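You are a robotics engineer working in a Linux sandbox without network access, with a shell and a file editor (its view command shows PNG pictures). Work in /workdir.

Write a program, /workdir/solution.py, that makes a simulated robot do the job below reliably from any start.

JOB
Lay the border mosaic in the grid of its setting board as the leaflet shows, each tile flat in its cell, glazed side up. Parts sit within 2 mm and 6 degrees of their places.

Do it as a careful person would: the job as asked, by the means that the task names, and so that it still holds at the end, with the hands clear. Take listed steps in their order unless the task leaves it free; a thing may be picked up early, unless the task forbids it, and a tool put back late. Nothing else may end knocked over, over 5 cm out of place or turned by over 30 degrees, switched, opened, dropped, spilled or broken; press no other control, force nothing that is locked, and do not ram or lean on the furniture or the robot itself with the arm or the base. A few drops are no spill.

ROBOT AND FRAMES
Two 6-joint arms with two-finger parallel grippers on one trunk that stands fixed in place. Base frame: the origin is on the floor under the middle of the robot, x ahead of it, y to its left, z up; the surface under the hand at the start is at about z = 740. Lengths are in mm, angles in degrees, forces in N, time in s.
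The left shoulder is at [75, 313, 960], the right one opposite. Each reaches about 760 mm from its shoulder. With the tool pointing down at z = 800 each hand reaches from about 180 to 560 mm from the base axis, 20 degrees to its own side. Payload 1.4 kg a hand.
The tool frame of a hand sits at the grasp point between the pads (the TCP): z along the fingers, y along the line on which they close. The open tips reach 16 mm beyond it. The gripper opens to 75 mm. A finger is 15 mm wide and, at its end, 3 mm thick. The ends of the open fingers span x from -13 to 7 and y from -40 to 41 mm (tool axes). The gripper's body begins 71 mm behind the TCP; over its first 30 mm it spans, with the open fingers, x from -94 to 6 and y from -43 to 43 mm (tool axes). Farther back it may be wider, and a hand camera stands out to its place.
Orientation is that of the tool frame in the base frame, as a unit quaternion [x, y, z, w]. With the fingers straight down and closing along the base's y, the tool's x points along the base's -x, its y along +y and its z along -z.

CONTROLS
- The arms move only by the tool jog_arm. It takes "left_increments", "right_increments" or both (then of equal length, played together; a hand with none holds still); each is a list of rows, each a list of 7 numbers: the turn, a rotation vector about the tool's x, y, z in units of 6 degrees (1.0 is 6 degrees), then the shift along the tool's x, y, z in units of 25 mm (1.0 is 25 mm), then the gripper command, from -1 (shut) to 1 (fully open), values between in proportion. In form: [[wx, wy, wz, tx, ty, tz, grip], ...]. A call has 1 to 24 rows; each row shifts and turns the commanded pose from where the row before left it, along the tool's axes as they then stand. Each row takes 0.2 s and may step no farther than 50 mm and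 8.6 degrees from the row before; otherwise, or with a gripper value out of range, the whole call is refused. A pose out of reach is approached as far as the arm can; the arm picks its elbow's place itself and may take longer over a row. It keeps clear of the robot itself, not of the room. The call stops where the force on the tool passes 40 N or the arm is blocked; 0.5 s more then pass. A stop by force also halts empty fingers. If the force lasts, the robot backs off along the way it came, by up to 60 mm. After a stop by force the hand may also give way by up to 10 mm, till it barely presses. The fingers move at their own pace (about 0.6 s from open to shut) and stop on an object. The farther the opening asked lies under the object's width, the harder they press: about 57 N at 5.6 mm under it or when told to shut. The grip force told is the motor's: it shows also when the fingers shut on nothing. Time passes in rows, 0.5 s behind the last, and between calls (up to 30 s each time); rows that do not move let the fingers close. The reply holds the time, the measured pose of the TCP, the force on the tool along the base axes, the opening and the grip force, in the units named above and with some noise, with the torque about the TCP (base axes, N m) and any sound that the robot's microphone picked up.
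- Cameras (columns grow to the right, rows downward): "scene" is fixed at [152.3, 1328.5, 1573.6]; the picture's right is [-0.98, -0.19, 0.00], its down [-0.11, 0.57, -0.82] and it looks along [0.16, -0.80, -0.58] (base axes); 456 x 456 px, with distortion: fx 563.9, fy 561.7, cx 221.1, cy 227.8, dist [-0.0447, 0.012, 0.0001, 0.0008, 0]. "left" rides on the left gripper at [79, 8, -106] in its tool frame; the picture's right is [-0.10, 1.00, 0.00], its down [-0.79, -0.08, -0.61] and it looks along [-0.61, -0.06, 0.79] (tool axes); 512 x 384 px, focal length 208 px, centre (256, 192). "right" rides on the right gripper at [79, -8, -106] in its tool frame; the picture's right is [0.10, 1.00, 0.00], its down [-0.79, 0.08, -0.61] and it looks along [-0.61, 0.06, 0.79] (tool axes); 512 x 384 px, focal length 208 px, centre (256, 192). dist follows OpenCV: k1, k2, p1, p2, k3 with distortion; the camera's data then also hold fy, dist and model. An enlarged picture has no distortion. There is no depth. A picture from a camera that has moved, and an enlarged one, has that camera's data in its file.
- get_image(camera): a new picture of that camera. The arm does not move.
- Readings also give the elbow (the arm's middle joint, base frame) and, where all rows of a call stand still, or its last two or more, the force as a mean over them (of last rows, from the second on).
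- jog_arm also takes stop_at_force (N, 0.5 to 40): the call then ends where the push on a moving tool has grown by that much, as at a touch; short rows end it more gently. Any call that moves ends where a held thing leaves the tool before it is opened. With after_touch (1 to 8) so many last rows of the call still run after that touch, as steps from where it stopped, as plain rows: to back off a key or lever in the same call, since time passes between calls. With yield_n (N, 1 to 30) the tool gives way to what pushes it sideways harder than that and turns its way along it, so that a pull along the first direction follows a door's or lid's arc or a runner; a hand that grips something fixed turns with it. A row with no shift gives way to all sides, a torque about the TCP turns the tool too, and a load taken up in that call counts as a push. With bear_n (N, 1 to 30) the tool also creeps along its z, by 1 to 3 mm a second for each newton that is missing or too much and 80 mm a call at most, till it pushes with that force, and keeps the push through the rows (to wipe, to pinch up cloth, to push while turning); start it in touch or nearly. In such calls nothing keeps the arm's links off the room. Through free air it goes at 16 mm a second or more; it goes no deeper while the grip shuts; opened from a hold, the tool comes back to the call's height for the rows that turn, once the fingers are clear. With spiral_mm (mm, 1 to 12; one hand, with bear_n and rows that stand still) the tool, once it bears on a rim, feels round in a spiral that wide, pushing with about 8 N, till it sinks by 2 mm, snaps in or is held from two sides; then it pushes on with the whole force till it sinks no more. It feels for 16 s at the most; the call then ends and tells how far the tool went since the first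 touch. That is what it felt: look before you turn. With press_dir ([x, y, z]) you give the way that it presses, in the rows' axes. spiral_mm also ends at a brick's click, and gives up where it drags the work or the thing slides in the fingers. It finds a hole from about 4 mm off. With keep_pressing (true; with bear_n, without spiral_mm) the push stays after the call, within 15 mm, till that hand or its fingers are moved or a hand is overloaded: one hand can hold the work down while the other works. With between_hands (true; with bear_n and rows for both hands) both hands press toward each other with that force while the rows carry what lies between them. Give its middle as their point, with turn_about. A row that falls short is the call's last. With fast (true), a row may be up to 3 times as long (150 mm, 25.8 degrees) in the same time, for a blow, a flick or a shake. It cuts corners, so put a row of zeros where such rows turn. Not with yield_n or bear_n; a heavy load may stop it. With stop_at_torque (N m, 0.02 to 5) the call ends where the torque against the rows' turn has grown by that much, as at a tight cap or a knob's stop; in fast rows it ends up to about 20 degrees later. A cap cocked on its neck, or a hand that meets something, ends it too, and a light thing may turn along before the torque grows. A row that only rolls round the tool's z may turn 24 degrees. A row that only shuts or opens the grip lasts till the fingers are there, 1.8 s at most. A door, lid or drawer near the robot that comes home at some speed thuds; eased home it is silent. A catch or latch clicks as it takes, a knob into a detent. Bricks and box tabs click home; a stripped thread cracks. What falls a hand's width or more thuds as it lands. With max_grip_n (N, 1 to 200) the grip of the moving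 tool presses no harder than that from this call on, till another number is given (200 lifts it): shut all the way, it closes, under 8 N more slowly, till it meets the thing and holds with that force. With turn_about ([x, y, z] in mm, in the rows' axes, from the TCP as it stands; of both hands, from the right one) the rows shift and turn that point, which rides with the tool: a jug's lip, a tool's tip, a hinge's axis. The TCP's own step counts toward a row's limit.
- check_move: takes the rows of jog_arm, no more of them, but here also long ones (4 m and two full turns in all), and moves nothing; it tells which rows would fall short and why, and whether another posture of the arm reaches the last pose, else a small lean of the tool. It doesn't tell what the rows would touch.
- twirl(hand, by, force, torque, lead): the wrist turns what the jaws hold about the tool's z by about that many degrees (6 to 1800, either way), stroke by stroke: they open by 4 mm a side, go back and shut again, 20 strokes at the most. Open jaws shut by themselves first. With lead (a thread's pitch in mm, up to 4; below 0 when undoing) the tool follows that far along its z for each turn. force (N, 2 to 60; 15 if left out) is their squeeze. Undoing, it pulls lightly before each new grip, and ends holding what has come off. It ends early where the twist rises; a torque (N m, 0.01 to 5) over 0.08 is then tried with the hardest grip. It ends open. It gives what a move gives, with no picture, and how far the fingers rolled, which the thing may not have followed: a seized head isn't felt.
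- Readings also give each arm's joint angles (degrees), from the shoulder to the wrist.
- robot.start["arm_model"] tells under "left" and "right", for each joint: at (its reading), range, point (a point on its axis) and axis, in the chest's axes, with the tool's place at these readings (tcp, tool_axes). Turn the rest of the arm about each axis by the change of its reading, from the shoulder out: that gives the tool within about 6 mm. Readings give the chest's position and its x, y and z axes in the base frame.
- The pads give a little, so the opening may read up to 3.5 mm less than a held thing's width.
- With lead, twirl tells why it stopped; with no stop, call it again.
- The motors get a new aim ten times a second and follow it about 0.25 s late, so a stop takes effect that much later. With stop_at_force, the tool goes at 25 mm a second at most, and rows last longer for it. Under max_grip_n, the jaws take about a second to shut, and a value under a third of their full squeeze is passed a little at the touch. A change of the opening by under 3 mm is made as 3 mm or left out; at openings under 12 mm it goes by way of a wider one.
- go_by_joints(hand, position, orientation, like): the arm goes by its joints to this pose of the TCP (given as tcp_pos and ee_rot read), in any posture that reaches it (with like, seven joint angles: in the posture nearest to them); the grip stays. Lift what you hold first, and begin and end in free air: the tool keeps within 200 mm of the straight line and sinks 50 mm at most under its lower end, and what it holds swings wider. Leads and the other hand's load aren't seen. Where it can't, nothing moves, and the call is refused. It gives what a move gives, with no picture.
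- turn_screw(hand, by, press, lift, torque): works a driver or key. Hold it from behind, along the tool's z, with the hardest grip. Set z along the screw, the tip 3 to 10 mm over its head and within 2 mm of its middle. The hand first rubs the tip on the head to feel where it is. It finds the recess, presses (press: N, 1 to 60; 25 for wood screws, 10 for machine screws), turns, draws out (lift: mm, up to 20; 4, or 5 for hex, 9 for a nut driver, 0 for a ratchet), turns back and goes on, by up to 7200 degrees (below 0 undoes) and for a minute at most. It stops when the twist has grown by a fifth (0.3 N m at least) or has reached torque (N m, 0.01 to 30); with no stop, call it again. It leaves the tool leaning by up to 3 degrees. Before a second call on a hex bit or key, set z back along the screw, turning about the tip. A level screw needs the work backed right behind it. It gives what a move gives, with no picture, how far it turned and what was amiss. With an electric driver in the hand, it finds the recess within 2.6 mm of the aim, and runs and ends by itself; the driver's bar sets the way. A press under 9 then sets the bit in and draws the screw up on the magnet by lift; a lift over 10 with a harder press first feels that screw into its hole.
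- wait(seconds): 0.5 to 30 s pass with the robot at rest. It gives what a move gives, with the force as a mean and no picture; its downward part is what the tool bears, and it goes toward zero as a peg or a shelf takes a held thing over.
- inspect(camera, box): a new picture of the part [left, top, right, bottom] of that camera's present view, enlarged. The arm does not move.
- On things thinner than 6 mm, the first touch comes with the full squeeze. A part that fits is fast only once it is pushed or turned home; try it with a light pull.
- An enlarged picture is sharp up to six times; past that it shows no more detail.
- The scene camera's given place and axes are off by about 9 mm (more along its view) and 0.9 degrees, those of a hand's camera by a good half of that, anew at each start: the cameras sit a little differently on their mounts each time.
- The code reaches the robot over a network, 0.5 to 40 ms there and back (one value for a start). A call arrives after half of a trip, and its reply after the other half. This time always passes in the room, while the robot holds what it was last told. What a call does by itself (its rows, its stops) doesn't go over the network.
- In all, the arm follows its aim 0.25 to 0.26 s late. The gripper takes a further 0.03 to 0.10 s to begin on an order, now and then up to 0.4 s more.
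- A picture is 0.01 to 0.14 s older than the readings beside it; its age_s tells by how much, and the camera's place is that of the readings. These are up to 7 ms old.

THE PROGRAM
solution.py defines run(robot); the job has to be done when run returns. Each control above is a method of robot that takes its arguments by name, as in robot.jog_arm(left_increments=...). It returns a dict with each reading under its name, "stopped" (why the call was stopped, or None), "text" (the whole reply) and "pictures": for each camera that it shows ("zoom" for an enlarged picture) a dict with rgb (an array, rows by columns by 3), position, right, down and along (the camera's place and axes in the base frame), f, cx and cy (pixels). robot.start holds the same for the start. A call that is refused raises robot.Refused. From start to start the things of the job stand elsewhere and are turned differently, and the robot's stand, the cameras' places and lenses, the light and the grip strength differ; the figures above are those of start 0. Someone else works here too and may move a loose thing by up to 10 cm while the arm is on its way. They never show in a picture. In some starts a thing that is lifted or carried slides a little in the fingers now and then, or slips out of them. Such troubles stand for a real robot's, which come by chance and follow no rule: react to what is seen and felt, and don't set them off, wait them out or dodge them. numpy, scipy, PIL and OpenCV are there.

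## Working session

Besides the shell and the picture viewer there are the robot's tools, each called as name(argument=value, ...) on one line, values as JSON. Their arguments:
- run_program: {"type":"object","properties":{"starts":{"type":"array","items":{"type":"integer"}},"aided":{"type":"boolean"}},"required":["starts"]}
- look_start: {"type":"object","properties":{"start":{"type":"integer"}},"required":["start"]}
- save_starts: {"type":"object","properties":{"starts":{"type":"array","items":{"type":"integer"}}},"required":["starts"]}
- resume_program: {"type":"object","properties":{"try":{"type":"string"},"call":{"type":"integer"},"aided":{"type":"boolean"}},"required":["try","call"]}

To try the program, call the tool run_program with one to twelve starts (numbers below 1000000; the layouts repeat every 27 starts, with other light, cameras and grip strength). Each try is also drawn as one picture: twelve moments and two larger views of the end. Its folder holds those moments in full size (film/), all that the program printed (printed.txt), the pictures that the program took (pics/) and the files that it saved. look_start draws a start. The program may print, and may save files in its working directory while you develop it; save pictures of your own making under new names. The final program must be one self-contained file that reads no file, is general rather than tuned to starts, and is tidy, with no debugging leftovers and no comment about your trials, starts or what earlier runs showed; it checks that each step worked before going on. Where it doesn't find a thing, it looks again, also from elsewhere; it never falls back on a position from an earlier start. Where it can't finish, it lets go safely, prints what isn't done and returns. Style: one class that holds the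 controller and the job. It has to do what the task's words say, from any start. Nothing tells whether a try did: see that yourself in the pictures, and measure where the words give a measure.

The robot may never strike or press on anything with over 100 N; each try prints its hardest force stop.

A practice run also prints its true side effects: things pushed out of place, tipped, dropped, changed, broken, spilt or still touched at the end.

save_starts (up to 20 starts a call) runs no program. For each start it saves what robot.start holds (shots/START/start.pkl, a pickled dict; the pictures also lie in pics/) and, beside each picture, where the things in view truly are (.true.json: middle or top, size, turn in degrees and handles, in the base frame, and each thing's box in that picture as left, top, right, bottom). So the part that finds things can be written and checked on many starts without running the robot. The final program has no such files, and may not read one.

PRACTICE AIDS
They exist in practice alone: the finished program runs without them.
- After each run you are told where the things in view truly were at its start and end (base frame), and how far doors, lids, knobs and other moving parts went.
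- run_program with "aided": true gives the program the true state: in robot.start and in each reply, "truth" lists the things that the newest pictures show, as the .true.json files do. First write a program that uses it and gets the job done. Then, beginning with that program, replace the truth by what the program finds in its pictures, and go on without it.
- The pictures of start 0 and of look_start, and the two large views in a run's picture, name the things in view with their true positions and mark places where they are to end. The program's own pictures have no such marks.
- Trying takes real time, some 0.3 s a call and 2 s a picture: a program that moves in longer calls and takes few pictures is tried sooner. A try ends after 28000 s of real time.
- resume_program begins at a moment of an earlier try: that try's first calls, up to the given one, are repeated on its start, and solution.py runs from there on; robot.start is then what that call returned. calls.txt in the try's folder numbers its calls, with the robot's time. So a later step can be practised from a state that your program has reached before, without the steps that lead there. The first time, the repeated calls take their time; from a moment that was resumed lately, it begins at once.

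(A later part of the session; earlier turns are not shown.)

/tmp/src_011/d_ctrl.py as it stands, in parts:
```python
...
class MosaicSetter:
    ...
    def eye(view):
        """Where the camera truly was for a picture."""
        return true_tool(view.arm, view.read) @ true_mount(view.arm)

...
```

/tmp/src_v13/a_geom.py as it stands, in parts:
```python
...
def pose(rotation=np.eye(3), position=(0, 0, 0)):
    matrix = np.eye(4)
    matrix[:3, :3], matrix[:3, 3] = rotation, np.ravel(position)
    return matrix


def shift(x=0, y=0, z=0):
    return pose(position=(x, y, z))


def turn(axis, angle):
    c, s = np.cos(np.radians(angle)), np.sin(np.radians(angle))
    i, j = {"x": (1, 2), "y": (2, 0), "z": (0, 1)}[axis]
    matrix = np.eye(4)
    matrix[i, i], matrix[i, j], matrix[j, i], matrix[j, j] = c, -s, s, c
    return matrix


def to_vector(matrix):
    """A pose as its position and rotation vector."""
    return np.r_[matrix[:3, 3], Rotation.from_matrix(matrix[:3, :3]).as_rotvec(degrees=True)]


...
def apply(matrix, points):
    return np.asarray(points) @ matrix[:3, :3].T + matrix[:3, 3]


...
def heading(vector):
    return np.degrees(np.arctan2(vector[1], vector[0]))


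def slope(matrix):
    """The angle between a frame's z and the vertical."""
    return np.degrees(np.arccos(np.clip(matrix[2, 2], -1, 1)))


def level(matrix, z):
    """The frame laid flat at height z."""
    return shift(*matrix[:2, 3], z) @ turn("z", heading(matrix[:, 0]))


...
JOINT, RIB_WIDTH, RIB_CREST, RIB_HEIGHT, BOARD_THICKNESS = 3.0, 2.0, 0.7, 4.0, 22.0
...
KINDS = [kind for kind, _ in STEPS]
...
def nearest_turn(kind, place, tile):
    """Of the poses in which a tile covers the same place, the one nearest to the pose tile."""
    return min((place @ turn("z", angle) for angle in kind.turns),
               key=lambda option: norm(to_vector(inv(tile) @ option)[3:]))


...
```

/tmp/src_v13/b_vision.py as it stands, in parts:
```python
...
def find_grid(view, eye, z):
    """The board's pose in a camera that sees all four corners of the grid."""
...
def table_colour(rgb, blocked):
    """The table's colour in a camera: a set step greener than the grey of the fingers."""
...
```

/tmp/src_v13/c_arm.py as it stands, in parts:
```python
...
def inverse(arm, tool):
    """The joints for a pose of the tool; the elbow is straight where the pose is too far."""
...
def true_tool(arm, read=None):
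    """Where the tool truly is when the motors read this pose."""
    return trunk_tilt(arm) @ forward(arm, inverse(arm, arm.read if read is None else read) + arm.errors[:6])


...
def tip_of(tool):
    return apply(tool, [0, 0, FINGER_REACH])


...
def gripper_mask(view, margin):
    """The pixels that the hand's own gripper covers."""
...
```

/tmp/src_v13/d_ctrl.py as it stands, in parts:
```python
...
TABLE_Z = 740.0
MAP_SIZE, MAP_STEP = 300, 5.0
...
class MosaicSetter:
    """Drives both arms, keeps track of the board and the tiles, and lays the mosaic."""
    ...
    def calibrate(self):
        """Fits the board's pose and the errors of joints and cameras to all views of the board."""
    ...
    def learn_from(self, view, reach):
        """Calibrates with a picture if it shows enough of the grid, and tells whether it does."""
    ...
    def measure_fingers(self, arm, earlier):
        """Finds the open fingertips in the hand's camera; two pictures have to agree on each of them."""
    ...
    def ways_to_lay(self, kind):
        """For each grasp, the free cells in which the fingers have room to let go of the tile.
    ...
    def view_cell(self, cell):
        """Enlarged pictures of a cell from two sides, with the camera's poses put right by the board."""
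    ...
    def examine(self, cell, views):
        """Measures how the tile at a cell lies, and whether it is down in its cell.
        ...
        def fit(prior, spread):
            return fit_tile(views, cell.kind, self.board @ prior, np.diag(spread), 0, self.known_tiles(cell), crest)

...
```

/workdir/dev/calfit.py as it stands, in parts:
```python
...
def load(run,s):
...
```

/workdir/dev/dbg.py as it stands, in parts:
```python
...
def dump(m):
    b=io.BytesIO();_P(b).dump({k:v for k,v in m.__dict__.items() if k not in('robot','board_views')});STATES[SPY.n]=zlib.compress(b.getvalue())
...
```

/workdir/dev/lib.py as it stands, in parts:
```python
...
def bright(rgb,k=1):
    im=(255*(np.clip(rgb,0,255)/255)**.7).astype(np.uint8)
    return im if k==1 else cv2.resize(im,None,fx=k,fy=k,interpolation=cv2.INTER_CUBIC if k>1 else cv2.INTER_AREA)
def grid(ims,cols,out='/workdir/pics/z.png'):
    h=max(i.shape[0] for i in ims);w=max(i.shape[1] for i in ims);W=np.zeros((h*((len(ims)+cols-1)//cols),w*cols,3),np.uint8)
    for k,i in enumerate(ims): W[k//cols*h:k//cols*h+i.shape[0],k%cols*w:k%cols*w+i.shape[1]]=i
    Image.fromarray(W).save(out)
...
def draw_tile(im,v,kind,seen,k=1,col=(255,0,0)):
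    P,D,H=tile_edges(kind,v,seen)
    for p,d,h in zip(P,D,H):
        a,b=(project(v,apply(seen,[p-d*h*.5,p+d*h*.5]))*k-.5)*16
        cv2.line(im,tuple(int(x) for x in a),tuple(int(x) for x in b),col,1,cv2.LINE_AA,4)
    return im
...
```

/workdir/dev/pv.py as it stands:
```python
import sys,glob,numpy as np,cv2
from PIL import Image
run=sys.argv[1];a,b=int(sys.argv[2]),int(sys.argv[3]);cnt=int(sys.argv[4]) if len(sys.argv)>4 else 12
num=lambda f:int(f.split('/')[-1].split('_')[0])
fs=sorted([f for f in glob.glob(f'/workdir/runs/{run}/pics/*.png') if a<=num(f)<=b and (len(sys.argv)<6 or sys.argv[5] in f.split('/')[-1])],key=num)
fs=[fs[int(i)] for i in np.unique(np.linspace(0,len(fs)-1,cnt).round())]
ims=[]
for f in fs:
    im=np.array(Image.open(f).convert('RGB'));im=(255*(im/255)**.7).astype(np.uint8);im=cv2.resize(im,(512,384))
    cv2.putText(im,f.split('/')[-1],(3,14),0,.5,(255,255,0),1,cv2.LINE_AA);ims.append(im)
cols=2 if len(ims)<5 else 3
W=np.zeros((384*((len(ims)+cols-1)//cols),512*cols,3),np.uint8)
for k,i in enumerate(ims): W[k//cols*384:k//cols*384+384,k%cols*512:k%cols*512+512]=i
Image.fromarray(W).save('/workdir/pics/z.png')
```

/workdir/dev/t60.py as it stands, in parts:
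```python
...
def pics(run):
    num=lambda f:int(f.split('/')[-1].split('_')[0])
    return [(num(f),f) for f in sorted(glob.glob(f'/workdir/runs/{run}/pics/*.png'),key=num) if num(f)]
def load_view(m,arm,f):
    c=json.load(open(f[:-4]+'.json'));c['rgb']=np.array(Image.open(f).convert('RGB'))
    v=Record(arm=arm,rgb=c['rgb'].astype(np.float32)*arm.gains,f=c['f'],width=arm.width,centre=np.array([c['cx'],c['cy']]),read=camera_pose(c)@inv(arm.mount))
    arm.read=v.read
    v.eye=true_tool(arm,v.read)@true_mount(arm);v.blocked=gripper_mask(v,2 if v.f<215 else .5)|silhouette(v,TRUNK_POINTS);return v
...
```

```bash
cd /workdir; nproc; for s in 20 21 22 23; do ls -l --time-style=full-iso runs/045_start$s/calls.txt runs/045_start$s/pics/000_left.png | awk '{print $7,$9}'; done; uniq -c runs/045_start21/printed.txt; tail -130 runs/045_start21/calls.txt | awk '{printf "%s:%s:%s ",$1,$2,$4}'; sed -n '/def neighbours/,/def loose/p' src/d_ctrl.py; python3 dev/pv.py 045_start21 780 960 12
```

```text
2
00:00:00.000000000 runs/045_start20/calls.txt
00:00:00.000000000 runs/045_start20/pics/000_left.png
00:00:00.000000000 runs/045_start21/calls.txt
00:00:00.000000000 runs/045_start21/pics/000_left.png
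00:00:00.000000000 runs/045_start22/calls.txt
00:00:00.000000000 runs/045_start22/pics/000_left.png
00:00:00.000000000 runs/045_start23/calls.txt
00:00:00.000000000 runs/045_start23/pics/000_left.png
     66 Trying again, as no free cell for a white corner can be reached.
      1 Not done, as not every white corner could be laid. Still to be laid: white corner, yellow corner, yellow corner, yellow corner, yellow corner, wide bar, wide bar, narrow bar, narrow bar, narrow bar, narrow bar, pencil, pencil, pencil, pencil.
782:741.0:jog_arm 783:741.8:jog_arm 784:742.5:jog_arm 785:743.5:wait 786:744.6:wait 787:744.6:inspect 788:745.4:jog_arm 789:746.2:jog_arm 790:746.9:jog_arm 791:747.7:jog_arm 792:748.4:jog_arm 793:749.2:jog_arm 794:750.2:wait 795:750.2:inspect 796:751.1:jog_arm 797:751.9:jog_arm 798:752.6:jog_arm 799:753.4:jog_arm 800:754.1:jog_arm 801:754.9:jog_arm 802:755.9:wait 803:755.9:inspect 804:756.0:inspect 805:756.9:jog_arm 806:757.6:jog_arm 807:758.4:jog_arm 808:759.1:jog_arm 809:759.8:jog_arm 810:760.6:jog_arm 811:761.6:wait 812:761.6:inspect 813:762.9:jog_arm 814:763.9:wait 815:764.9:wait 816:765.0:inspect 817:765.1:inspect 818:766.0:jog_arm 819:766.7:jog_arm 820:767.5:jog_arm 821:768.6:jog_arm 822:769.4:jog_arm 823:770.1:jog_arm 824:770.8:jog_arm 825:771.7:jog_arm 826:772.5:jog_arm 827:773.6:wait 828:774.6:wait 829:774.6:inspect 830:775.4:jog_arm 831:776.2:jog_arm 832:776.9:jog_arm 833:777.7:jog_arm 834:778.7:wait 835:778.7:inspect 836:778.8:inspect 837:779.6:jog_arm 838:780.4:jog_arm 839:781.1:jog_arm 840:781.9:jog_arm 841:782.6:jog_arm 842:783.4:jog_arm 843:784.4:wait 844:784.4:inspect 845:784.5:inspect 846:785.3:jog_arm 847:786.1:jog_arm 848:787.1:wait 849:787.1:inspect 850:787.2:inspect 851:788.2:jog_arm 852:789.6:jog_arm 853:792.5:jog_arm 854:793.6:wait 855:793.6:inspect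 856:793.7:inspect 857:797.7:jog_arm 858:798.8:wait 859:798.8:inspect 860:798.9:inspect 861:804.0:jog_arm 862:806.1:jog_arm 863:808.2:jog_arm 864:810.6:jog_arm 865:812.5:jog_arm 866:814.3:jog_arm 867:815.4:jog_arm 868:816.6:jog_arm 869:817.5:jog_arm 870:818.6:wait 871:818.6:inspect 872:818.7:inspect 873:821.3:jog_arm 874:822.3:wait 875:822.4:inspect 876:822.5:inspect 877:824.9:jog_arm 878:827.0:jog_arm 879:829.1:jog_arm 880:831.3:jog_arm 881:833.3:jog_arm 882:834.4:jog_arm 883:835.5:jog_arm 884:836.5:jog_arm 885:837.5:wait 886:837.6:inspect 887:837.7:inspect 888:840.7:jog_arm 889:841.7:wait 890:842.8:wait 891:842.8:inspect 892:842.9:inspect 893:846.9:jog_arm 894:849.0:jog_arm 895:851.2:jog_arm 896:853.3:jog_arm 897:855.1:jog_arm 898:856.2:jog_arm 899:857.4:jog_arm 900:858.3:jog_arm 901:859.4:wait 902:859.4:inspect 903:859.5:inspect 904:862.1:jog_arm 905:863.2:wait 906:863.2:inspect 907:863.3:inspect 908:870.4:jog_arm 909:871.4:jog_arm 910:872.3:jog_arm 911:873.2:jog_arm     def neighbours(self, cell):
        return [(other.kind, other.tile) for other in self.cells if other.tile is not None and other is not cell]

    def register(self, cell, tile):
        """A view round a cell, with the board's pose as it shows there; tile is its tile's pose in the room."""
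        def visible(points, directions, tiles):
            clear = sample(view.blocked, project(view, apply(seen, points))) == 0
            for (kind, place), side in product(tiles + [(cell.kind, inv(self.board) @ tile)], (-0.8, 0.8)):
                clear &= ~hidden_by(kind, place, inv(seen)[:3, 3], points + side * np.cross(directions, [0, 0, 1]))
            return clear

        arm, laid = self.layer, self.neighbours(cell)
        round_fingers = level(true_tool(arm), self.board[2, 3]) @ shift(25)
        view = self.snap(arm, apply(round_fingers, at_height(rectangle(130, 130), 0)))
        seen = inv(view.eye) @ self.board
        rings = [apply(place, kind.rings[3]) for kind, place in laid if kind.colour != "black"]
        rims = np.array(short_pieces([edge for ring in rings for edge in zip(ring, np.roll(ring, -1, 0))])[:2])
        rims = rims[:, visible(*rims, [(kind, place) for kind, place in laid if kind is PENCIL])]
        ribs = visible(RIB_POINTS + [0, 0, 1], RIB_DIRECTIONS, laid)
        fits = []
        for x, y in product((0, -4, 4), repeat=2):
            fits.append(fit_board(view, seen @ shift(x, y), [2, 2, 1.5, 0.35, 0.35, 0.5], (4, 3, 2, 1, 1), ribs,
                                  cell.pose[:3, 3], rims))
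            if fits[-1] and fits[-1].share > 0.6:
                break
        fit = max(filter(None, fits), key=lambda fit: fit.matched, default=None)
        note("register", view=view, kind=cell.kind, tile=tile, board=self.board, ribs=fit and fit.pose, cell=cell.pose, visible=ribs, laid=[(k.name, t) for k, t in laid])  # debug
        if not fit or fit.matched < 15 or fit.share < 0.25:
            raise Trouble("the ribs of the grid weren't seen")
        log("   ribs", fit.matched, float(fit.share), len(fits), to_vector(inv(seen @ cell.pose) @ fit.pose @ cell.pose))  # debug
        view.board = view.eye @ fit.pose
        return view

    def measure_load(self, arm, neighbours=()):
        """How the tile sits in the fingers, and whether it has slid; the pads leave it free to slide and to pitch."""
        def fit_within(prior, slide):
            spread = likely_errors(prior, np.eye(4), [slide, 0.4, slide, 1.0, 2 * slide, 0.8])
            return fit_tile([view], load.kind, prior, spread, 12, neighbours)

        load = arm.load
        view = self.close_up(arm, load.kind, true_tool(arm) @ load.pose, 6)
        view.eye = true_mount(arm)
        fit = fit_within(load.gripped, 0.8)
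        for slide in (2, 5):
            wider = fit_within(fit.pose if fit.slid else load.pose, slide) if fit.score < 0.55 else fit
            if wider.score > fit.score + 0.06:
                fit, wider.slid = wider, True
        note("load", view=view, kind=load.kind, prior=load.pose, spread=None, fit=fit.pose, score=fit.score)  # debug
        log("   load", to_vector(fit.pose @ inv(load.pose) @ shift(*load.pose[:3, 3]))[:3] - load.pose[:3, 3], to_vector(fit.pose @ inv(load.pose))[3:], fit.score, "SLID" * fit.slid)  # debug
        return fit

    def misalignment(self, way, board, height=None):
        """How far the held tile is beside its cell, and how far under the height from which it is let go."""
        arm, kind = self.layer, way.cell.kind
        tile = inv(board @ way.target) @ true_tool(arm) @ arm.load.pose
        centred = self.board @ way.target @ shift(z=tile[2, 3]) @ inv(level(tile, tile[2, 3])) @ tile
        fingers = self.clearance(apply(centred @ inv(arm.load.pose), way.grasp.loosened), 1.2, way.cell)
        lowest = apply(tile, kind.rings[0])[:, 2].min()
        rise = max(RIB_HEIGHT + 1.3 - lowest, 1.3 - fingers) if height is None else height - lowest
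        return Record(tile=tile, aside=overhang(kind, tile), rise=rise)

    def line_up(self, way, board, tolerance, tries, height=None):
        """Nudges the held tile until it is level over its cell, and as low as ribs and neighbours allow."""
        arm = self.layer
        for _ in range(tries):
            off = self.misalignment(way, board, height)
            if off.aside < tolerance and -1.5 < off.rise < 0.6 and slope(off.tile) * way.cell.kind.radius < 60:
                break
            tool, gain = true_tool(arm), 1.0 if abs(off.rise) > 2 else 0.65
            goal = board @ way.target @ shift(z=off.tile[2, 3] + off.rise) @ inv(arm.load.pose)
            self.move(arm, tool @ from_vector(gain * to_vector(inv(tool) @ goal)), stride=5)
        log("      line up", _, to_vector(off.tile), float(off.aside), float(off.rise))  # debug

    def lower(self, way, recheck):
        """Brings the held tile into line just over its cell; on a recheck it must not have slid on the way."""
        arm, load, cell = self.layer, self.layer.load, way.cell
        board = self.register(cell, true_tool(arm) @ load.pose).board
        self.line_up(way, board, 0.9, 3, 16)
        for attempt in range(10):
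            self.line_up(way, board, 0.4, 6)
            board = self.register(cell, true_tool(arm) @ load.pose).board
            if recheck and (self.ready(way, board, attempt) or attempt % 3 == 2):
                laid = [(kind, inv(true_tool(arm)) @ board @ place) for kind, place in self.neighbours(cell)]
                fit = self.measure_load(arm, laid)
                load.pose = fit.pose if fit.score > 0.35 else load.pose
                if fit.slid or fit.score < 0.35:
                    return False
            if self.ready(way, board, attempt):
                log("   RELEASE", attempt, to_vector(self.misalignment(way, board).tile))  # debug
                return True
        return False

    def lay(self, tile, way):
        """Takes a tile to its cell and lets it go just over the ribs."""
        arm, cell = self.layer, way.cell
        self.pick(arm, tile, way.grasp)
        for recheck in (True, True, False):
            self.travel(arm, self.board @ way.target @ shift(z=20) @ inv(arm.load.pose))
            fit = self.measure_load(arm)
            if fit.score < 0.35 or slope(way.grasp.pose @ fit.pose) > 12:
                raise Trouble(f"the {cell.kind.name} sits askew in the fingers")
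            arm.load.pose, arm.load.gripped = fit.pose, fit.pose if fit.slid else arm.load.gripped
            if self.lower(way, recheck):
                cell.tile = way.target
                return self.let_go(arm, way.grasp.width + 6)
        raise Trouble(f"the {cell.kind.name} couldn't be lined up with its cell")

    def ready(self, way, board, attempt):
        off = self.misalignment(way, board)
        return off.aside < 0.6 + 0.05 * attempt and -2 < off.rise < 1

    def register_on_tiles(self, cell, view):
        """The board's pose in a registered view, refined on the flat tiles that are down in their cells."""
        tiles, others = [], []
        for other in self.cells:
            if other.tile is not None:
                group = tiles if other.seated and other.kind is not PENCIL else others
                group.append((other.kind, view.board @ other.tile))
        middle = cell.pose @ shift(z=10)
        return fit_mosaic(view, view.board @ middle, tiles, others, view.board[2, 3] + RIB_HEIGHT) @ inv(middle)

    def view_cell(self, cell):
        """Enlarged pictures of a cell from two sides, with the camera's poses put right by the board."""
        arm, views = self.layer, []
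        point = apply(self.board @ cell.pose, [0, 0, 28])
        for turns in ((0, 45, -45, 90, -90, 180), (90, -90, 70, -70, 110, -110, 50, -50, 30, -30)):
            goal = self.posture_at(cell, point, turns)
            if goal is not None and self.go_to(arm, goal):
                around = self.register(cell, self.board @ cell.tile)
                walled_in = cell.seated and cell.kind is not PENCIL
                cell.board = self.register_on_tiles(cell, around) if walled_in else around.board
                view = self.close_up(arm, cell.kind, cell.board @ cell.tile, 9)
                view.eye, around.eye = (self.board @ inv(cell.board) @ eye for eye in (view.eye, around.eye))
                view.masks, view.around = self.surfaces(view), around
                views.append(view)
        if not views:
            raise Trouble(f"the cell of a {cell.kind.name} can't be seen")
        return views

    def fit_at_cell(self, views, cell, shape, prior, spread):
        """Fits a tile near a cell, in the board's frame; its merit is less where it can't be or has another colour."""
        crest = self.board[2, 3] + RIB_HEIGHT
        fit = fit_tile(views, shape, self.board @ prior, np.diag(spread), 20, self.known_tiles(cell), crest)
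        foot = apply(fit.pose, at_height(round_about(inset(shape.outline, 3), 4), 0))
        buried = max((self.floor(foot, 0, cell) - foot[:, 2]).max(), crest - apply(fit.pose, shape.foot)[:, 2].min())
        colour = max(colour_share(view, view.masks, shape, fit.pose) for view in views)
        merit = (fit.score + max(stripe_merit(view, view.masks, shape, fit.pose) for view in views)
                 - max(buried - RIB_HEIGHT - 2.2, 0) / 8 - max(0.25 - colour, 0))
        return Record(kind=shape, pose=inv(self.board) @ fit.pose, merit=merit)

    def examine(self, cell, views):
        """Measures how the tile at a cell lies, and whether it is down in its cell.

        One that was down and hasn't been handled since stays so unless the pictures clearly say otherwise.
        """
        def best_of(guesses):
            return max((self.fit_at_cell(views, cell, *guess) for guess in guesses), key=lambda fit: fit.merit)

        kind, target = cell.kind, nearest_turn(cell.kind, cell.pose, cell.tile)
        home = self.fit_at_cell(views, cell, kind, target @ shift(z=-SETTLING / 2), TIGHT)
        fit = best_of([(kind, target @ shift(z=1.5), LOOSE), (kind, cell.tile, WIDE_OPEN)]
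                      + [(kind, target @ perch, LOOSE) for perch in perches(kind)]
                      + [(kind.shapes[1], target @ turn("z", angle), LOOSE) for angle in (0, 180) if kind is PENCIL])
        log("   home", float(home.merit), "other", float(fit.merit), apply(inv(target) @ fit.pose, fit.kind.foot)[:, 2], float(overhang(kind, inv(target) @ fit.pose)))  # debug
        fit = home if home.merit + 0.06 * cell.seated > fit.merit else fit
        if fit.merit < 0.42 and not cell.seated:
            moves = product(range(-10, 11, 5), range(-10, 11, 5), (3, 9))
            fit = best_of([(fit.kind, fit.pose, WIDE_OPEN)] + [(kind, cell.tile @ shift(*m), WIDE_OPEN) for m in moves])
        note("examine", views=views, kind=kind, prior=cell.tile, fit=fit.pose, shape=fit.kind, cell=cell.pose, laid=[(k.name, t) for k, t in self.neighbours(cell)], board=self.board, colour=self.layer.table_colour)  # debug
        log("AGAIN" if cell.seated else "LAID", fit.kind.name, to_vector(inv(target) @ fit.pose), apply(fit.pose, fit.kind.foot)[:, 2], float(fit.merit))  # debug
        least, play = (0.25, 2.2) if cell.seated else (0.36, 1.6 if cell.rubs else 0.6)
        cell.tile, cell.seated = None, False
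        if fit.merit < least:
            self.lost.append((kind, apply(self.board, cell.pose[:3, 3])))
            raise Trouble(f"the {kind.name} isn't at its cell")
        if fit.kind is not kind:
            self.tiles.append(Record(kind=fit.kind, pose=cell.board @ fit.pose, range=0))
            raise Trouble(f"the {kind.name} has fallen on its side")
        off = inv(target) @ fit.pose
        highest = apply(off, kind.foot)[:, 2].max()
        cell.seated = highest < play and overhang(kind, off) < (3.5 if highest < 0.3 else 2.2)
        cell.tile = target @ shift(*0.8 * np.clip(off[:2, 3], -0.5, 0.5), -SETTLING) if cell.seated else fit.pose

    def looks_perched(self, cell, views):
        """Whether a tile that was down in its cell now seems rather to lie on a rib."""
        def fit(prior, spread):
            return fit_tile(views, cell.kind, self.board @ prior, np.diag(spread), 0, self.known_tiles(cell), crest)

        crest, down = self.board[2, 3] + RIB_HEIGHT, cell.tile @ shift(z=SETTLING)
        rivals = [fit(down @ perch, LOOSE) for perch in perches(cell.kind)]
        scores = [rival.score for rival in rivals if apply(rival.pose, cell.kind.foot)[:, 2].max() > crest - 2.4]
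        return max(scores, default=0) > fit(cell.tile, TIGHT).score + 0.08

    def check_neighbours(self, cell, views):
        """The tiles beside one that has been handled are in doubt again if they seem to have been shoved."""
        for other in self.cells:
            if other.done and other is not cell and other.kind is not PENCIL:
                if outside(cell.kind.outline, cell.pose, apply(other.tile, other.kind.rim)).min() < 6:
                    other.done = not self.looks_perched(other, [view.around for view in views])
                    if not other.done: log("DOUBT", other.kind.name, other.tile[:2, 3])  # debug

    def seat(self, cell):
        """Rubs a tile that has come to rest on a rib towards its cell."""
        arm, foot = self.layer, cell.kind.foot
        errors = (apply(nearest_turn(cell.kind, cell.pose, cell.tile), foot) - apply(cell.tile, foot)) * [1, 1, 0]
        weights = norm(errors, axis=1) ** 4
        spot, error = 0.6 * weights @ foot / weights.sum(), weights @ errors / weights.sum()
        point = apply(cell.board @ cell.tile, spot + [0, 0, cell.kind.height])
        goal = self.posture_at(cell, point + [0, 0, 20], (0, 45, -45, 90, -90, 180))
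        if goal is None:
            raise Trouble(f"the {cell.kind.name} can't be reached at its cell")
        arm.opening = 0
        self.travel(arm, shift(z=-16) @ goal)
        log("   SEAT", spot, error)  # debug
        self.rub(arm, cell.board[:3, :3] @ unit(error) * min(norm(error) + 1, 12), 1.0)

    # -------------------------------------------------------------------------------- the whole

    def loose(self, kind):
```

View /workdir/pics/z.png

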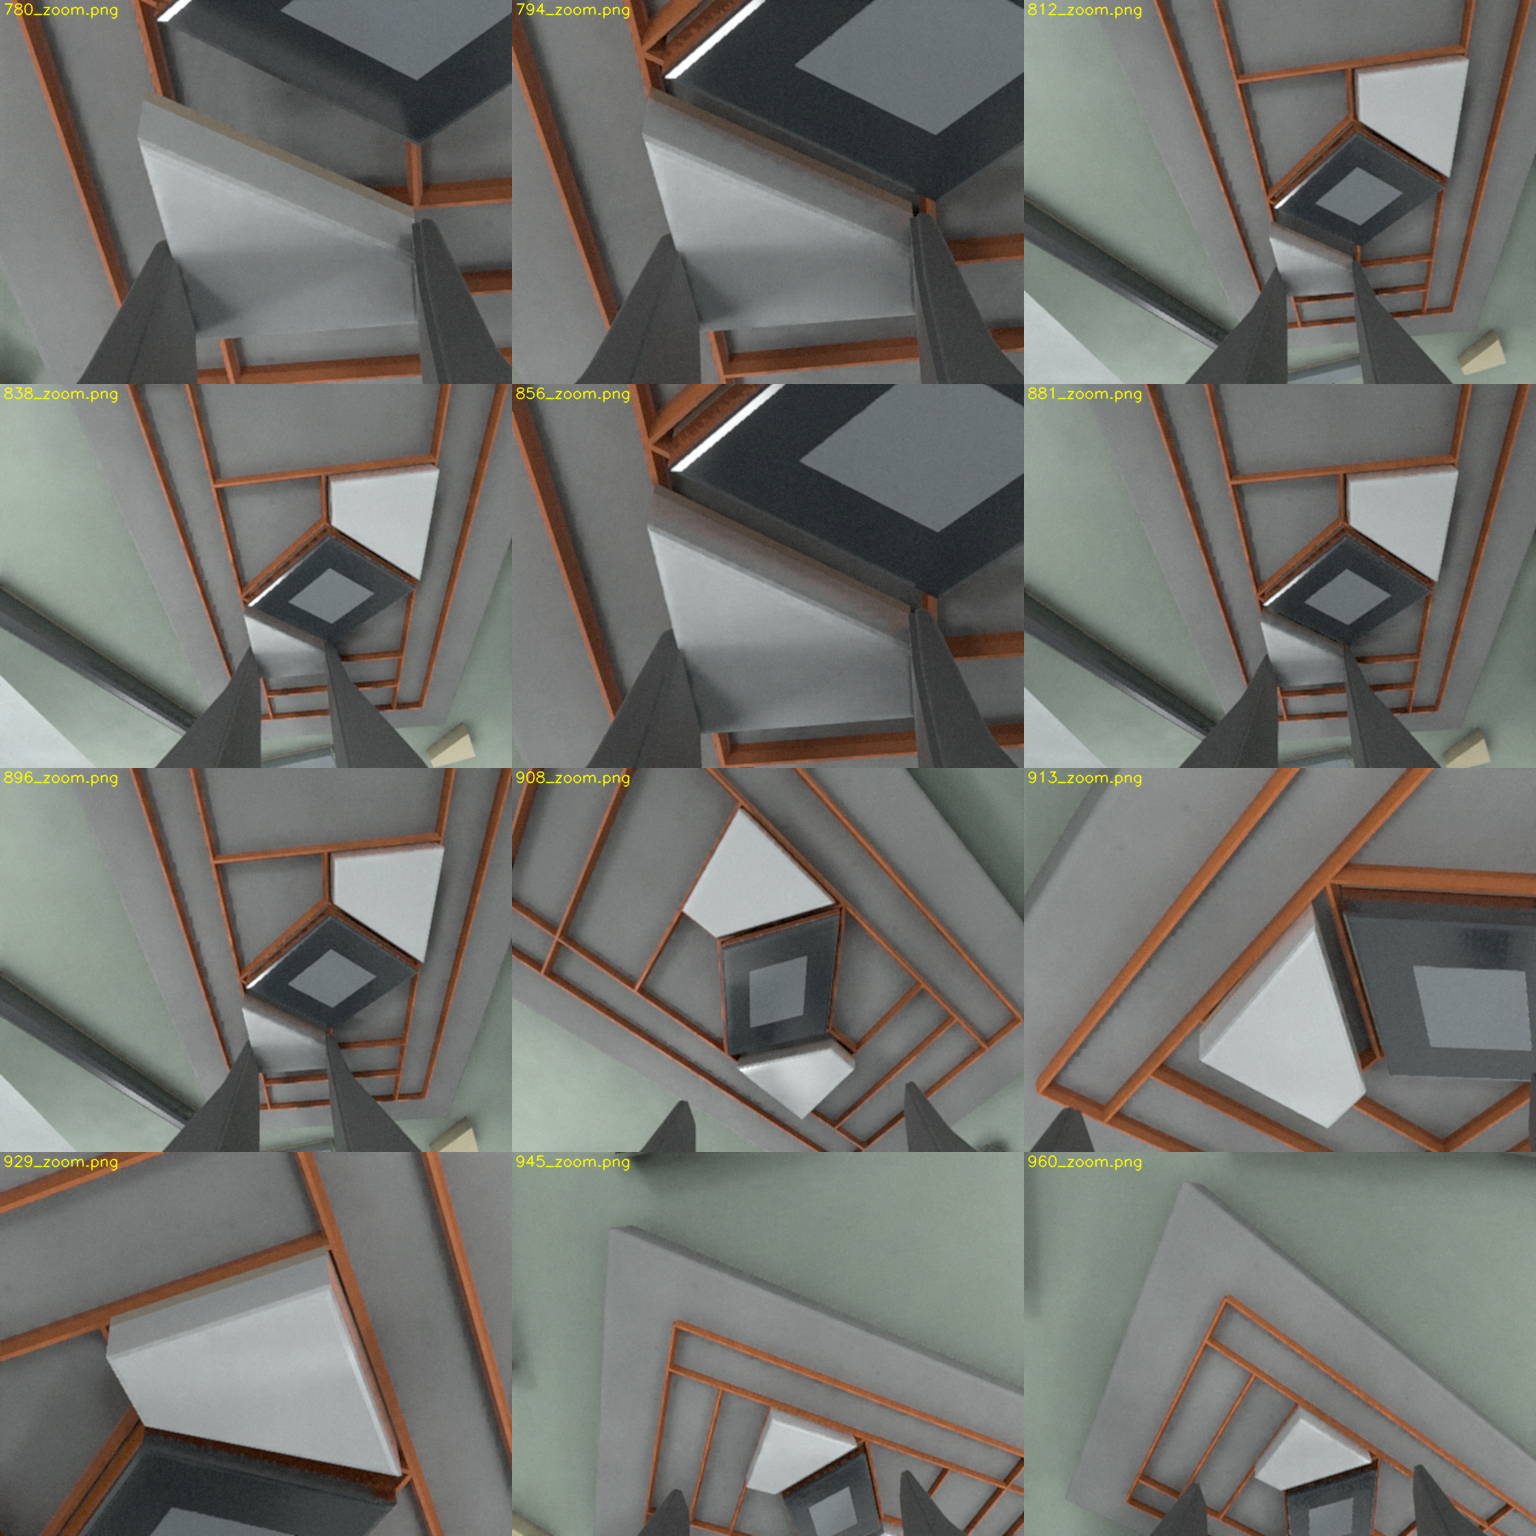

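save_starts(starts=[21])

```text
shots/21: start.pkl, pics/000_scene.true.json, pics/000_right.true.json, pics/000_left.true.json
```

```bash
cd /workdir; ls runs/045_start21/pics | grep png | sed -n 4,40p | tr '\n' ' '; echo; ls runs/045_start21/pics | grep png | tail -22 | tr '\n' ' '; echo; cat > /tmp/i.py <<'E'
__name__='x';exec(open('/workdir/dev/t60.py').read())
def calib(run,s,last):
    m=MosaicSetter(Record(start=pickle.load(open(f'/workdir/shots/{s}/start.pkl','rb'))));L=m.arms[0];fing=[];taken=0
    for n,f in pics(run):
        if n>last: break
        v=load_view(m,L,f)
        if m.board is None:
            z=TABLE_Z+BOARD_THICKNESS;fit=find_grid(v,v.eye,z) if n>6 else None
            if fit: m.layer=L;m.board=level(v.eye@fit.pose,z);m.board_views.append((v,fit.pose));m.calibrate()
        elif 'zoom' in f:
            if taken>=8: break
            m.snap=lambda *a:v;m.measure_fingers(L,fing);del m.snap
        else:
            taken+=m.learn_from(v,10 if taken>1 else 30);L.table_colour=table_colour(v.rgb,gripper_mask(v,0))
    m.hands=m.arms[:]
    away = heading(m.board[:, 1] * np.sign(m.board[:2, 1] @ (m.board[:2, 3] - m.layer.base[:2])))
    m.map = shift(*m.board[:2, 3], m.table_z) @ turn("z", away) @ shift(*[-MAP_SIZE * MAP_STEP / 2] * 2)
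    return m
m=calib('045_start21',21,60);L=m.layer;print(L.errors,to_vector(m.board))
pickle.dump((L.errors,m.board,L.table_colour,m.map),open('/tmp/s21.pkl','wb'))
for k in KINDS:
    ways=m.ways_to_lay(k)
    for c in m.cells:
        if c.kind is k:
            W=[w for w in ways if w.cell is c];p=(m.board@c.pose)[:2,3]
            print(k.name,p.round(),round(norm(p-L.base[:2])),len(W),sorted({(w.grasp.lean,round(heading(-w.tool[:,0]))) for w in W})[:9])
    for c in m.cells:
        if c.kind is k: c.tile=c.pose@shift(z=-.8);c.seated=True
E
python3 /tmp/i.py; python3 - <<'E'
import json,glob
for s in range(24):
    for f in glob.glob(f'/workdir/shots/{s}/pics/000_scene.true.json'):
        d=json.load(open(f));T=d['things'] if isinstance(d,dict) else d
        print(s,[(t['name'],t['centre'][:2]) for t in T if 'tile' not in t['name']][:2])
E
```

```text
005_left.png 009_left.png 013_zoom.png 014_left.png 017_zoom.png 018_left.png 022_zoom.png 023_left.png 026_zoom.png 027_left.png 032_left.png 036_left.png 039_left.png 044_left.png 045_left.png 050_zoom.png 052_zoom.png 055_zoom.png 056_zoom.png 061_zoom.png 062_zoom.png 066_zoom.png 067_right.png 070_right.png 074_right.png 078_right.png 082_right.png 086_right.png 089_right.png 094_left.png 098_left.png 102_left.png 105_left.png 109_left.png 114_zoom.png 115_zoom.png 132_left.png 
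887_zoom.png 888_zoom.png 896_zoom.png 897_zoom.png 902_zoom.png 903_zoom.png 908_zoom.png 909_zoom.png 912_zoom.png 913_zoom.png 924_zoom.png 925_zoom.png 928_zoom.png 929_zoom.png 940_zoom.png 941_zoom.png 945_zoom.png 946_zoom.png 956_zoom.png 957_zoom.png 960_zoom.png 961_zoom.png 
[ 0.01  0.66  0.37  2.06  0.89  1.29  4.65 -2.    7.36 -0.05 -0.14 -0.23 -0.07 -0.75] [447.88  50.72 763.78   0.     0.   -89.84]
lozenge [448. 127.] 425 44 [(-20, -144), (-20, 36), (-10, -144), (-10, -35), (-10, 36), (0, -35), (0, 36), (10, -35), (10, 36)]
lozenge [448. -14.] 499 40 [(-20, -144), (-10, -144), (0, -144), (0, 36), (10, -144), (10, -35), (10, 36), (20, -144), (20, -35)]
white corner [429. 102.] 418 31 [(-20, -90), (-20, 90), (-10, -90), (-10, 90), (0, -90), (0, 90), (10, -90), (20, -90)]
white corner [467. 151.] 433 40 [(-20, -90), (-20, 90), (-10, -90), (-10, 90), (0, -90), (0, 90), (10, -90), (10, 90), (20, -90)]
white corner [429. -39.] 501 8 [(10, -90), (20, -90)]
white corner [467.  10.] 500 12 [(0, -90), (10, -90), (20, -90)]
yellow corner [467. 102.] 452 8 [(-20, -90), (-20, 90), (-10, -90), (-10, 90), (0, -90), (0, 90), (10, -90), (20, -90)]
yellow corner [428. 151.] 397 12 [(-20, -90), (-20, 90), (-10, -90), (-10, 90), (0, -90), (0, 90), (10, -90), (10, 90), (20, -90)]
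yellow corner [467. -39.] 530 2 [(20, -90), (30, -90)]
yellow corner [429.  10.] 469 5 [(0, -90), (10, -90), (20, -90)]
wide bar [448. 178.] 406 48 [(-20, -90), (-20, 90), (-10, -90), (-10, 0), (-10, 90), (0, -90), (0, 0), (0, 90), (10, -90)]
wide bar [448.  37.] 468 26 [(-20, 90), (-10, -90), (0, -90), (0, 0), (10, -90), (10, 0), (20, -90), (20, 0)]
narrow bar [448.  79.] 446 36 [(-20, -90), (-20, 90), (-10, -90), (-10, 0), (-10, 90), (0, -90), (0, 0), (10, -90), (10, 0)]
narrow bar [448.  60.] 456 30 [(-20, 90), (-10, -90), (-10, 90), (0, -90), (0, 0), (10, -90), (10, 0), (20, -90), (20, 0)]
narrow bar [448. -62.] 531 12 [(20, -90), (20, 0), (30, -90), (30, 0)]
narrow bar [448. -81.] 544 16 [(20, -90), (20, 0), (30, -90), (30, 0)]
pencil [407. 121.] 390 80 [(-20, -90), (-20, 90), (-10, -90), (-10, 90), (0, -90), (0, 90), (10, -90), (10, 90), (20, -90)]
pencil [489. 121.] 464 84 [(-20, -90), (-20, 90), (-10, -90), (-10, 90), (0, -90), (0, 90), (10, -90), (10, 90), (20, -90)]
pencil [407. -20.] 472 32 [(-10, -90), (0, -90), (10, -90), (20, -90)]
pencil [489. -20.] 535 12 [(-20, 90), (10, -90), (20, -90)]
0 []
1 []
2 []
3 []
4 []
5 []
6 []
7 []
8 []
9 []
10 []
11 []
12 []
13 []
14 []
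15 []
16 []
17 []
19 []
21 []
```

```bash
cd /workdir; cat > /tmp/j.py <<'E'
__name__='x';exec(open('/workdir/dev/t60.py').read())
def log(*a): print('   ',*[round(x,2) if isinstance(x,float) else x for x in a])
run='045_start21';F=dict(pics(run))
m=MosaicSetter(Record(start=pickle.load(open('/workdir/shots/21/start.pkl','rb'))));L=m.arms[0];m.layer=L;m.hands=m.arms[:]
L.errors,m.board,L.table_colour,m.map=pickle.load(open('/tmp/s21.pkl','rb'))
for c in m.cells[:6]: c.tile=c.pose@shift(z=-.8);c.seated=True;c.done=True
cell=m.cells[4];cell.seated=False;cell.done=False;cell.tile=cell.pose;print((m.board@cell.pose)[:3,3])
m.go_to=lambda *a:True;m.posture_at=lambda *a:np.eye(4);m.rest=lambda a:None
ims=[]
for ns in ((908,909,912,913),(924,925,928,929),(940,941,945,946),(956,957,960,961)):
    q=list(ns)
    def snap(arm,p=None):
        n=q.pop(0);v=load_view(m,L,F[n]);print('  pic',n,tip_of(true_tool(L)).round(),round(180-slope(true_tool(L))),inverse(L,L.read).round()) if n in ns[::2] else 0;return v
    m.snap=snap;views=m.view_cell(cell);m.examine(cell,views)
    foot=cell.kind.foot;errors = (apply(nearest_turn(cell.kind, cell.pose, cell.tile), foot) - apply(cell.tile, foot)) * [1, 1, 0]
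    weights = norm(errors, axis=1) ** 4
    spot, error = 0.6 * weights @ foot / weights.sum(), weights @ errors / weights.sum()
    print('spot',spot,'error in room',m.board[:3,:3]@error,'foot',foot[:,:2].tolist())
    for v in views: ims.append(draw_tile(bright(v.rgb),v,cell.kind,inv(v.eye)@m.board@cell.tile))
grid(ims,4)
# held poses before release
for n in (779,780,793,794,811,812,837,838,855,856,880,881,887,888,896,897,902,903):
    if n in F: v=load_view(m,L,F[n]);print(n,round(v.f),to_vector(inv(m.board@cell.pose)@shift(*tip_of(true_tool(L))))[:3],round(180-slope(true_tool(L)),1),inverse(L,L.read).round(1))
E
python3 /tmp/j.py
```

```text
[428.93 -38.63 763.78]
  pic 908 [426. -40. 791.] 0 [-48.  61.  52.  65.  -1. -88.]
       ribs 264 0.94 1 [-0.74 -0.9   0.2  -0.18 -0.23  0.1 ]
  pic 912 [429. -39. 792.] 15 [-43.  54.  64.  44.  -2.  -3.]
       ribs 270 0.89 1 [ 0.78 -0.72 -0.05  0.08 -0.12  0.01]
       home 0.34 other 0.6 [ 2.18 -1.74  2.82  3.77] 2.9
    LAID white corner [ 2.97 -0.45  1.56  1.81 -7.8   0.08] [ 2.18 -1.74  2.82  3.77] 0.6
spot [-1.16  0.18  0.  ] error in room [0.44 2.99 0.  ] foot [[0.47611633614974025, 17.70146083106284], [-21.37462993250726, -12.798539168937339], [12.205526981314112, -12.798539168937232], [12.205526981314112, 17.701460831062917]]
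  pic 924 [429. -37. 794.] 0 [-37.  62.  49.  66.  -1.  82.]
       ribs 174 0.95 1 [ 0.56 -1.06  0.44 -0.18  0.01 -0.07]
  pic 928 [429. -39. 791.] 0 [-38.  55.  63.  59.  -1. 112.]
       ribs 164 0.88 1 [ 0.31 -1.97  0.18 -0.17  0.17 -0.03]
       home 0.41 other 0.59 [ 1.55 -1.52  2.56  2.98] 2.35
    LAID white corner [ 2.29 -0.12  1.25  0.75 -6.99 -0.54] [ 1.55 -1.52  2.56  2.98] 0.59
spot [-0.02  2.84  0.  ] error in room [0.11 2.33 0.  ] foot [[0.47611633614974025, 17.70146083106284], [-21.37462993250726, -12.798539168937339], [12.205526981314112, -12.798539168937232], [12.205526981314112, 17.701460831062917]]
  pic 940 [429. -38. 794.] 0 [-38.  55.  62.  60.  -1. 112.]
       ribs 173 0.91 1 [ 0.73 -1.57  0.31 -0.18  0.15 -0.09]
  pic 945 [431. -40. 793.] 1 [-38.  68.  37.  71.  -1.  62.]
       ribs 189 1.0 1 [ 1.63 -0.73  0.22 -0.22 -0.07 -0.17]
       home 0.42 other 0.62 [ 1.86 -0.86  3.26  3.29] 2.78
    LAID white corner [ 2.39 -0.77  1.78 -0.03 -7.04 -1.6 ] [ 1.86 -0.86  3.26  3.29] 0.62
spot [2.36 6.39 0.  ] error in room [0.88 2.65 0.  ] foot [[0.47611633614974025, 17.70146083106284], [-21.37462993250726, -12.798539168937339], [12.205526981314112, -12.798539168937232], [12.205526981314112, 17.701460831062917]]
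  pic 956 [429. -38. 794.] 0 [-38.  56.  60.  61.  -1. 107.]
       ribs 162 0.88 1 [ 0.44 -1.61  0.22 -0.18  0.16 -0.09]
  pic 960 [429. -39. 790.] 0 [-38.  64.  46.  67.  -1.  77.]
       ribs 160 0.99 1 [ 0.72 -1.16  0.45 -0.17 -0.01 -0.11]
       home 0.48 other 0.61 [ 1.91 -0.84  3.16  3.31] 2.83
    LAID white corner [ 2.43 -0.7   1.77  0.19 -6.84 -1.63] [ 1.91 -0.84  3.16  3.31] 0.61
spot [2.33 6.41 0.  ] error in room [0.81 2.7  0.  ] foot [[0.47611633614974025, 17.70146083106284], [-21.37462993250726, -12.798539168937339], [12.205526981314112, -12.798539168937232], [12.205526981314112, 17.701460831062917]]
780 1064 [ 5.7   2.44 22.97] 9.8 [-43.8  63.2  47.3  60.1  -8.3 -46.7]
793 320 [ 6.31 -0.12  9.01] 7.1 [-45.2  64.9  47.3  59.2  -5.  -45.9]
794 1036 [ 6.31 -0.12  9.01] 7.1 [-45.2  64.9  47.3  59.2  -5.  -45.9]
812 320 [8.24 0.12 8.93] 7.2 [-45.4  65.2  46.8  59.2  -4.9 -46.1]
838 315 [1.98 0.9  3.53] 5.8 [-44.9  67.   44.6  61.2  -4.8 -45.8]
855 320 [ 7.64 -1.91  8.68] 7.1 [-45.1  66.4  44.3  61.4  -6.1 -45.5]
856 1023 [ 7.64 -1.91  8.68] 7.1 [-45.1  66.4  44.3  61.4  -6.1 -45.5]
881 324 [ 5.26  2.54 10.01] 7.3 [-44.6  66.1  44.7  60.9  -5.8 -45.3]
887 325 [ 4.77  1.76 11.29] 7.6 [-44.7  65.   46.7  59.6  -5.7 -44.9]
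888 1043 [ 4.77  1.76 11.29] 7.6 [-44.7  65.   46.7  59.6  -5.7 -44.9]
896 327 [7.42 0.83 8.45] 5.8 [-45.4  68.2  41.   63.4  -4.5 -45. ]
897 1004 [7.42 0.83 8.45] 5.8 [-45.4  68.2  41.   63.4  -4.5 -45. ]
902 326 [7.84 0.28 8.38] 5.8 [-45.4  68.1  41.2  63.3  -4.5 -45. ]
903 1004 [7.84 0.28 8.38] 5.8 [-45.4  68.1  41.2  63.3  -4.5 -45. ]
```

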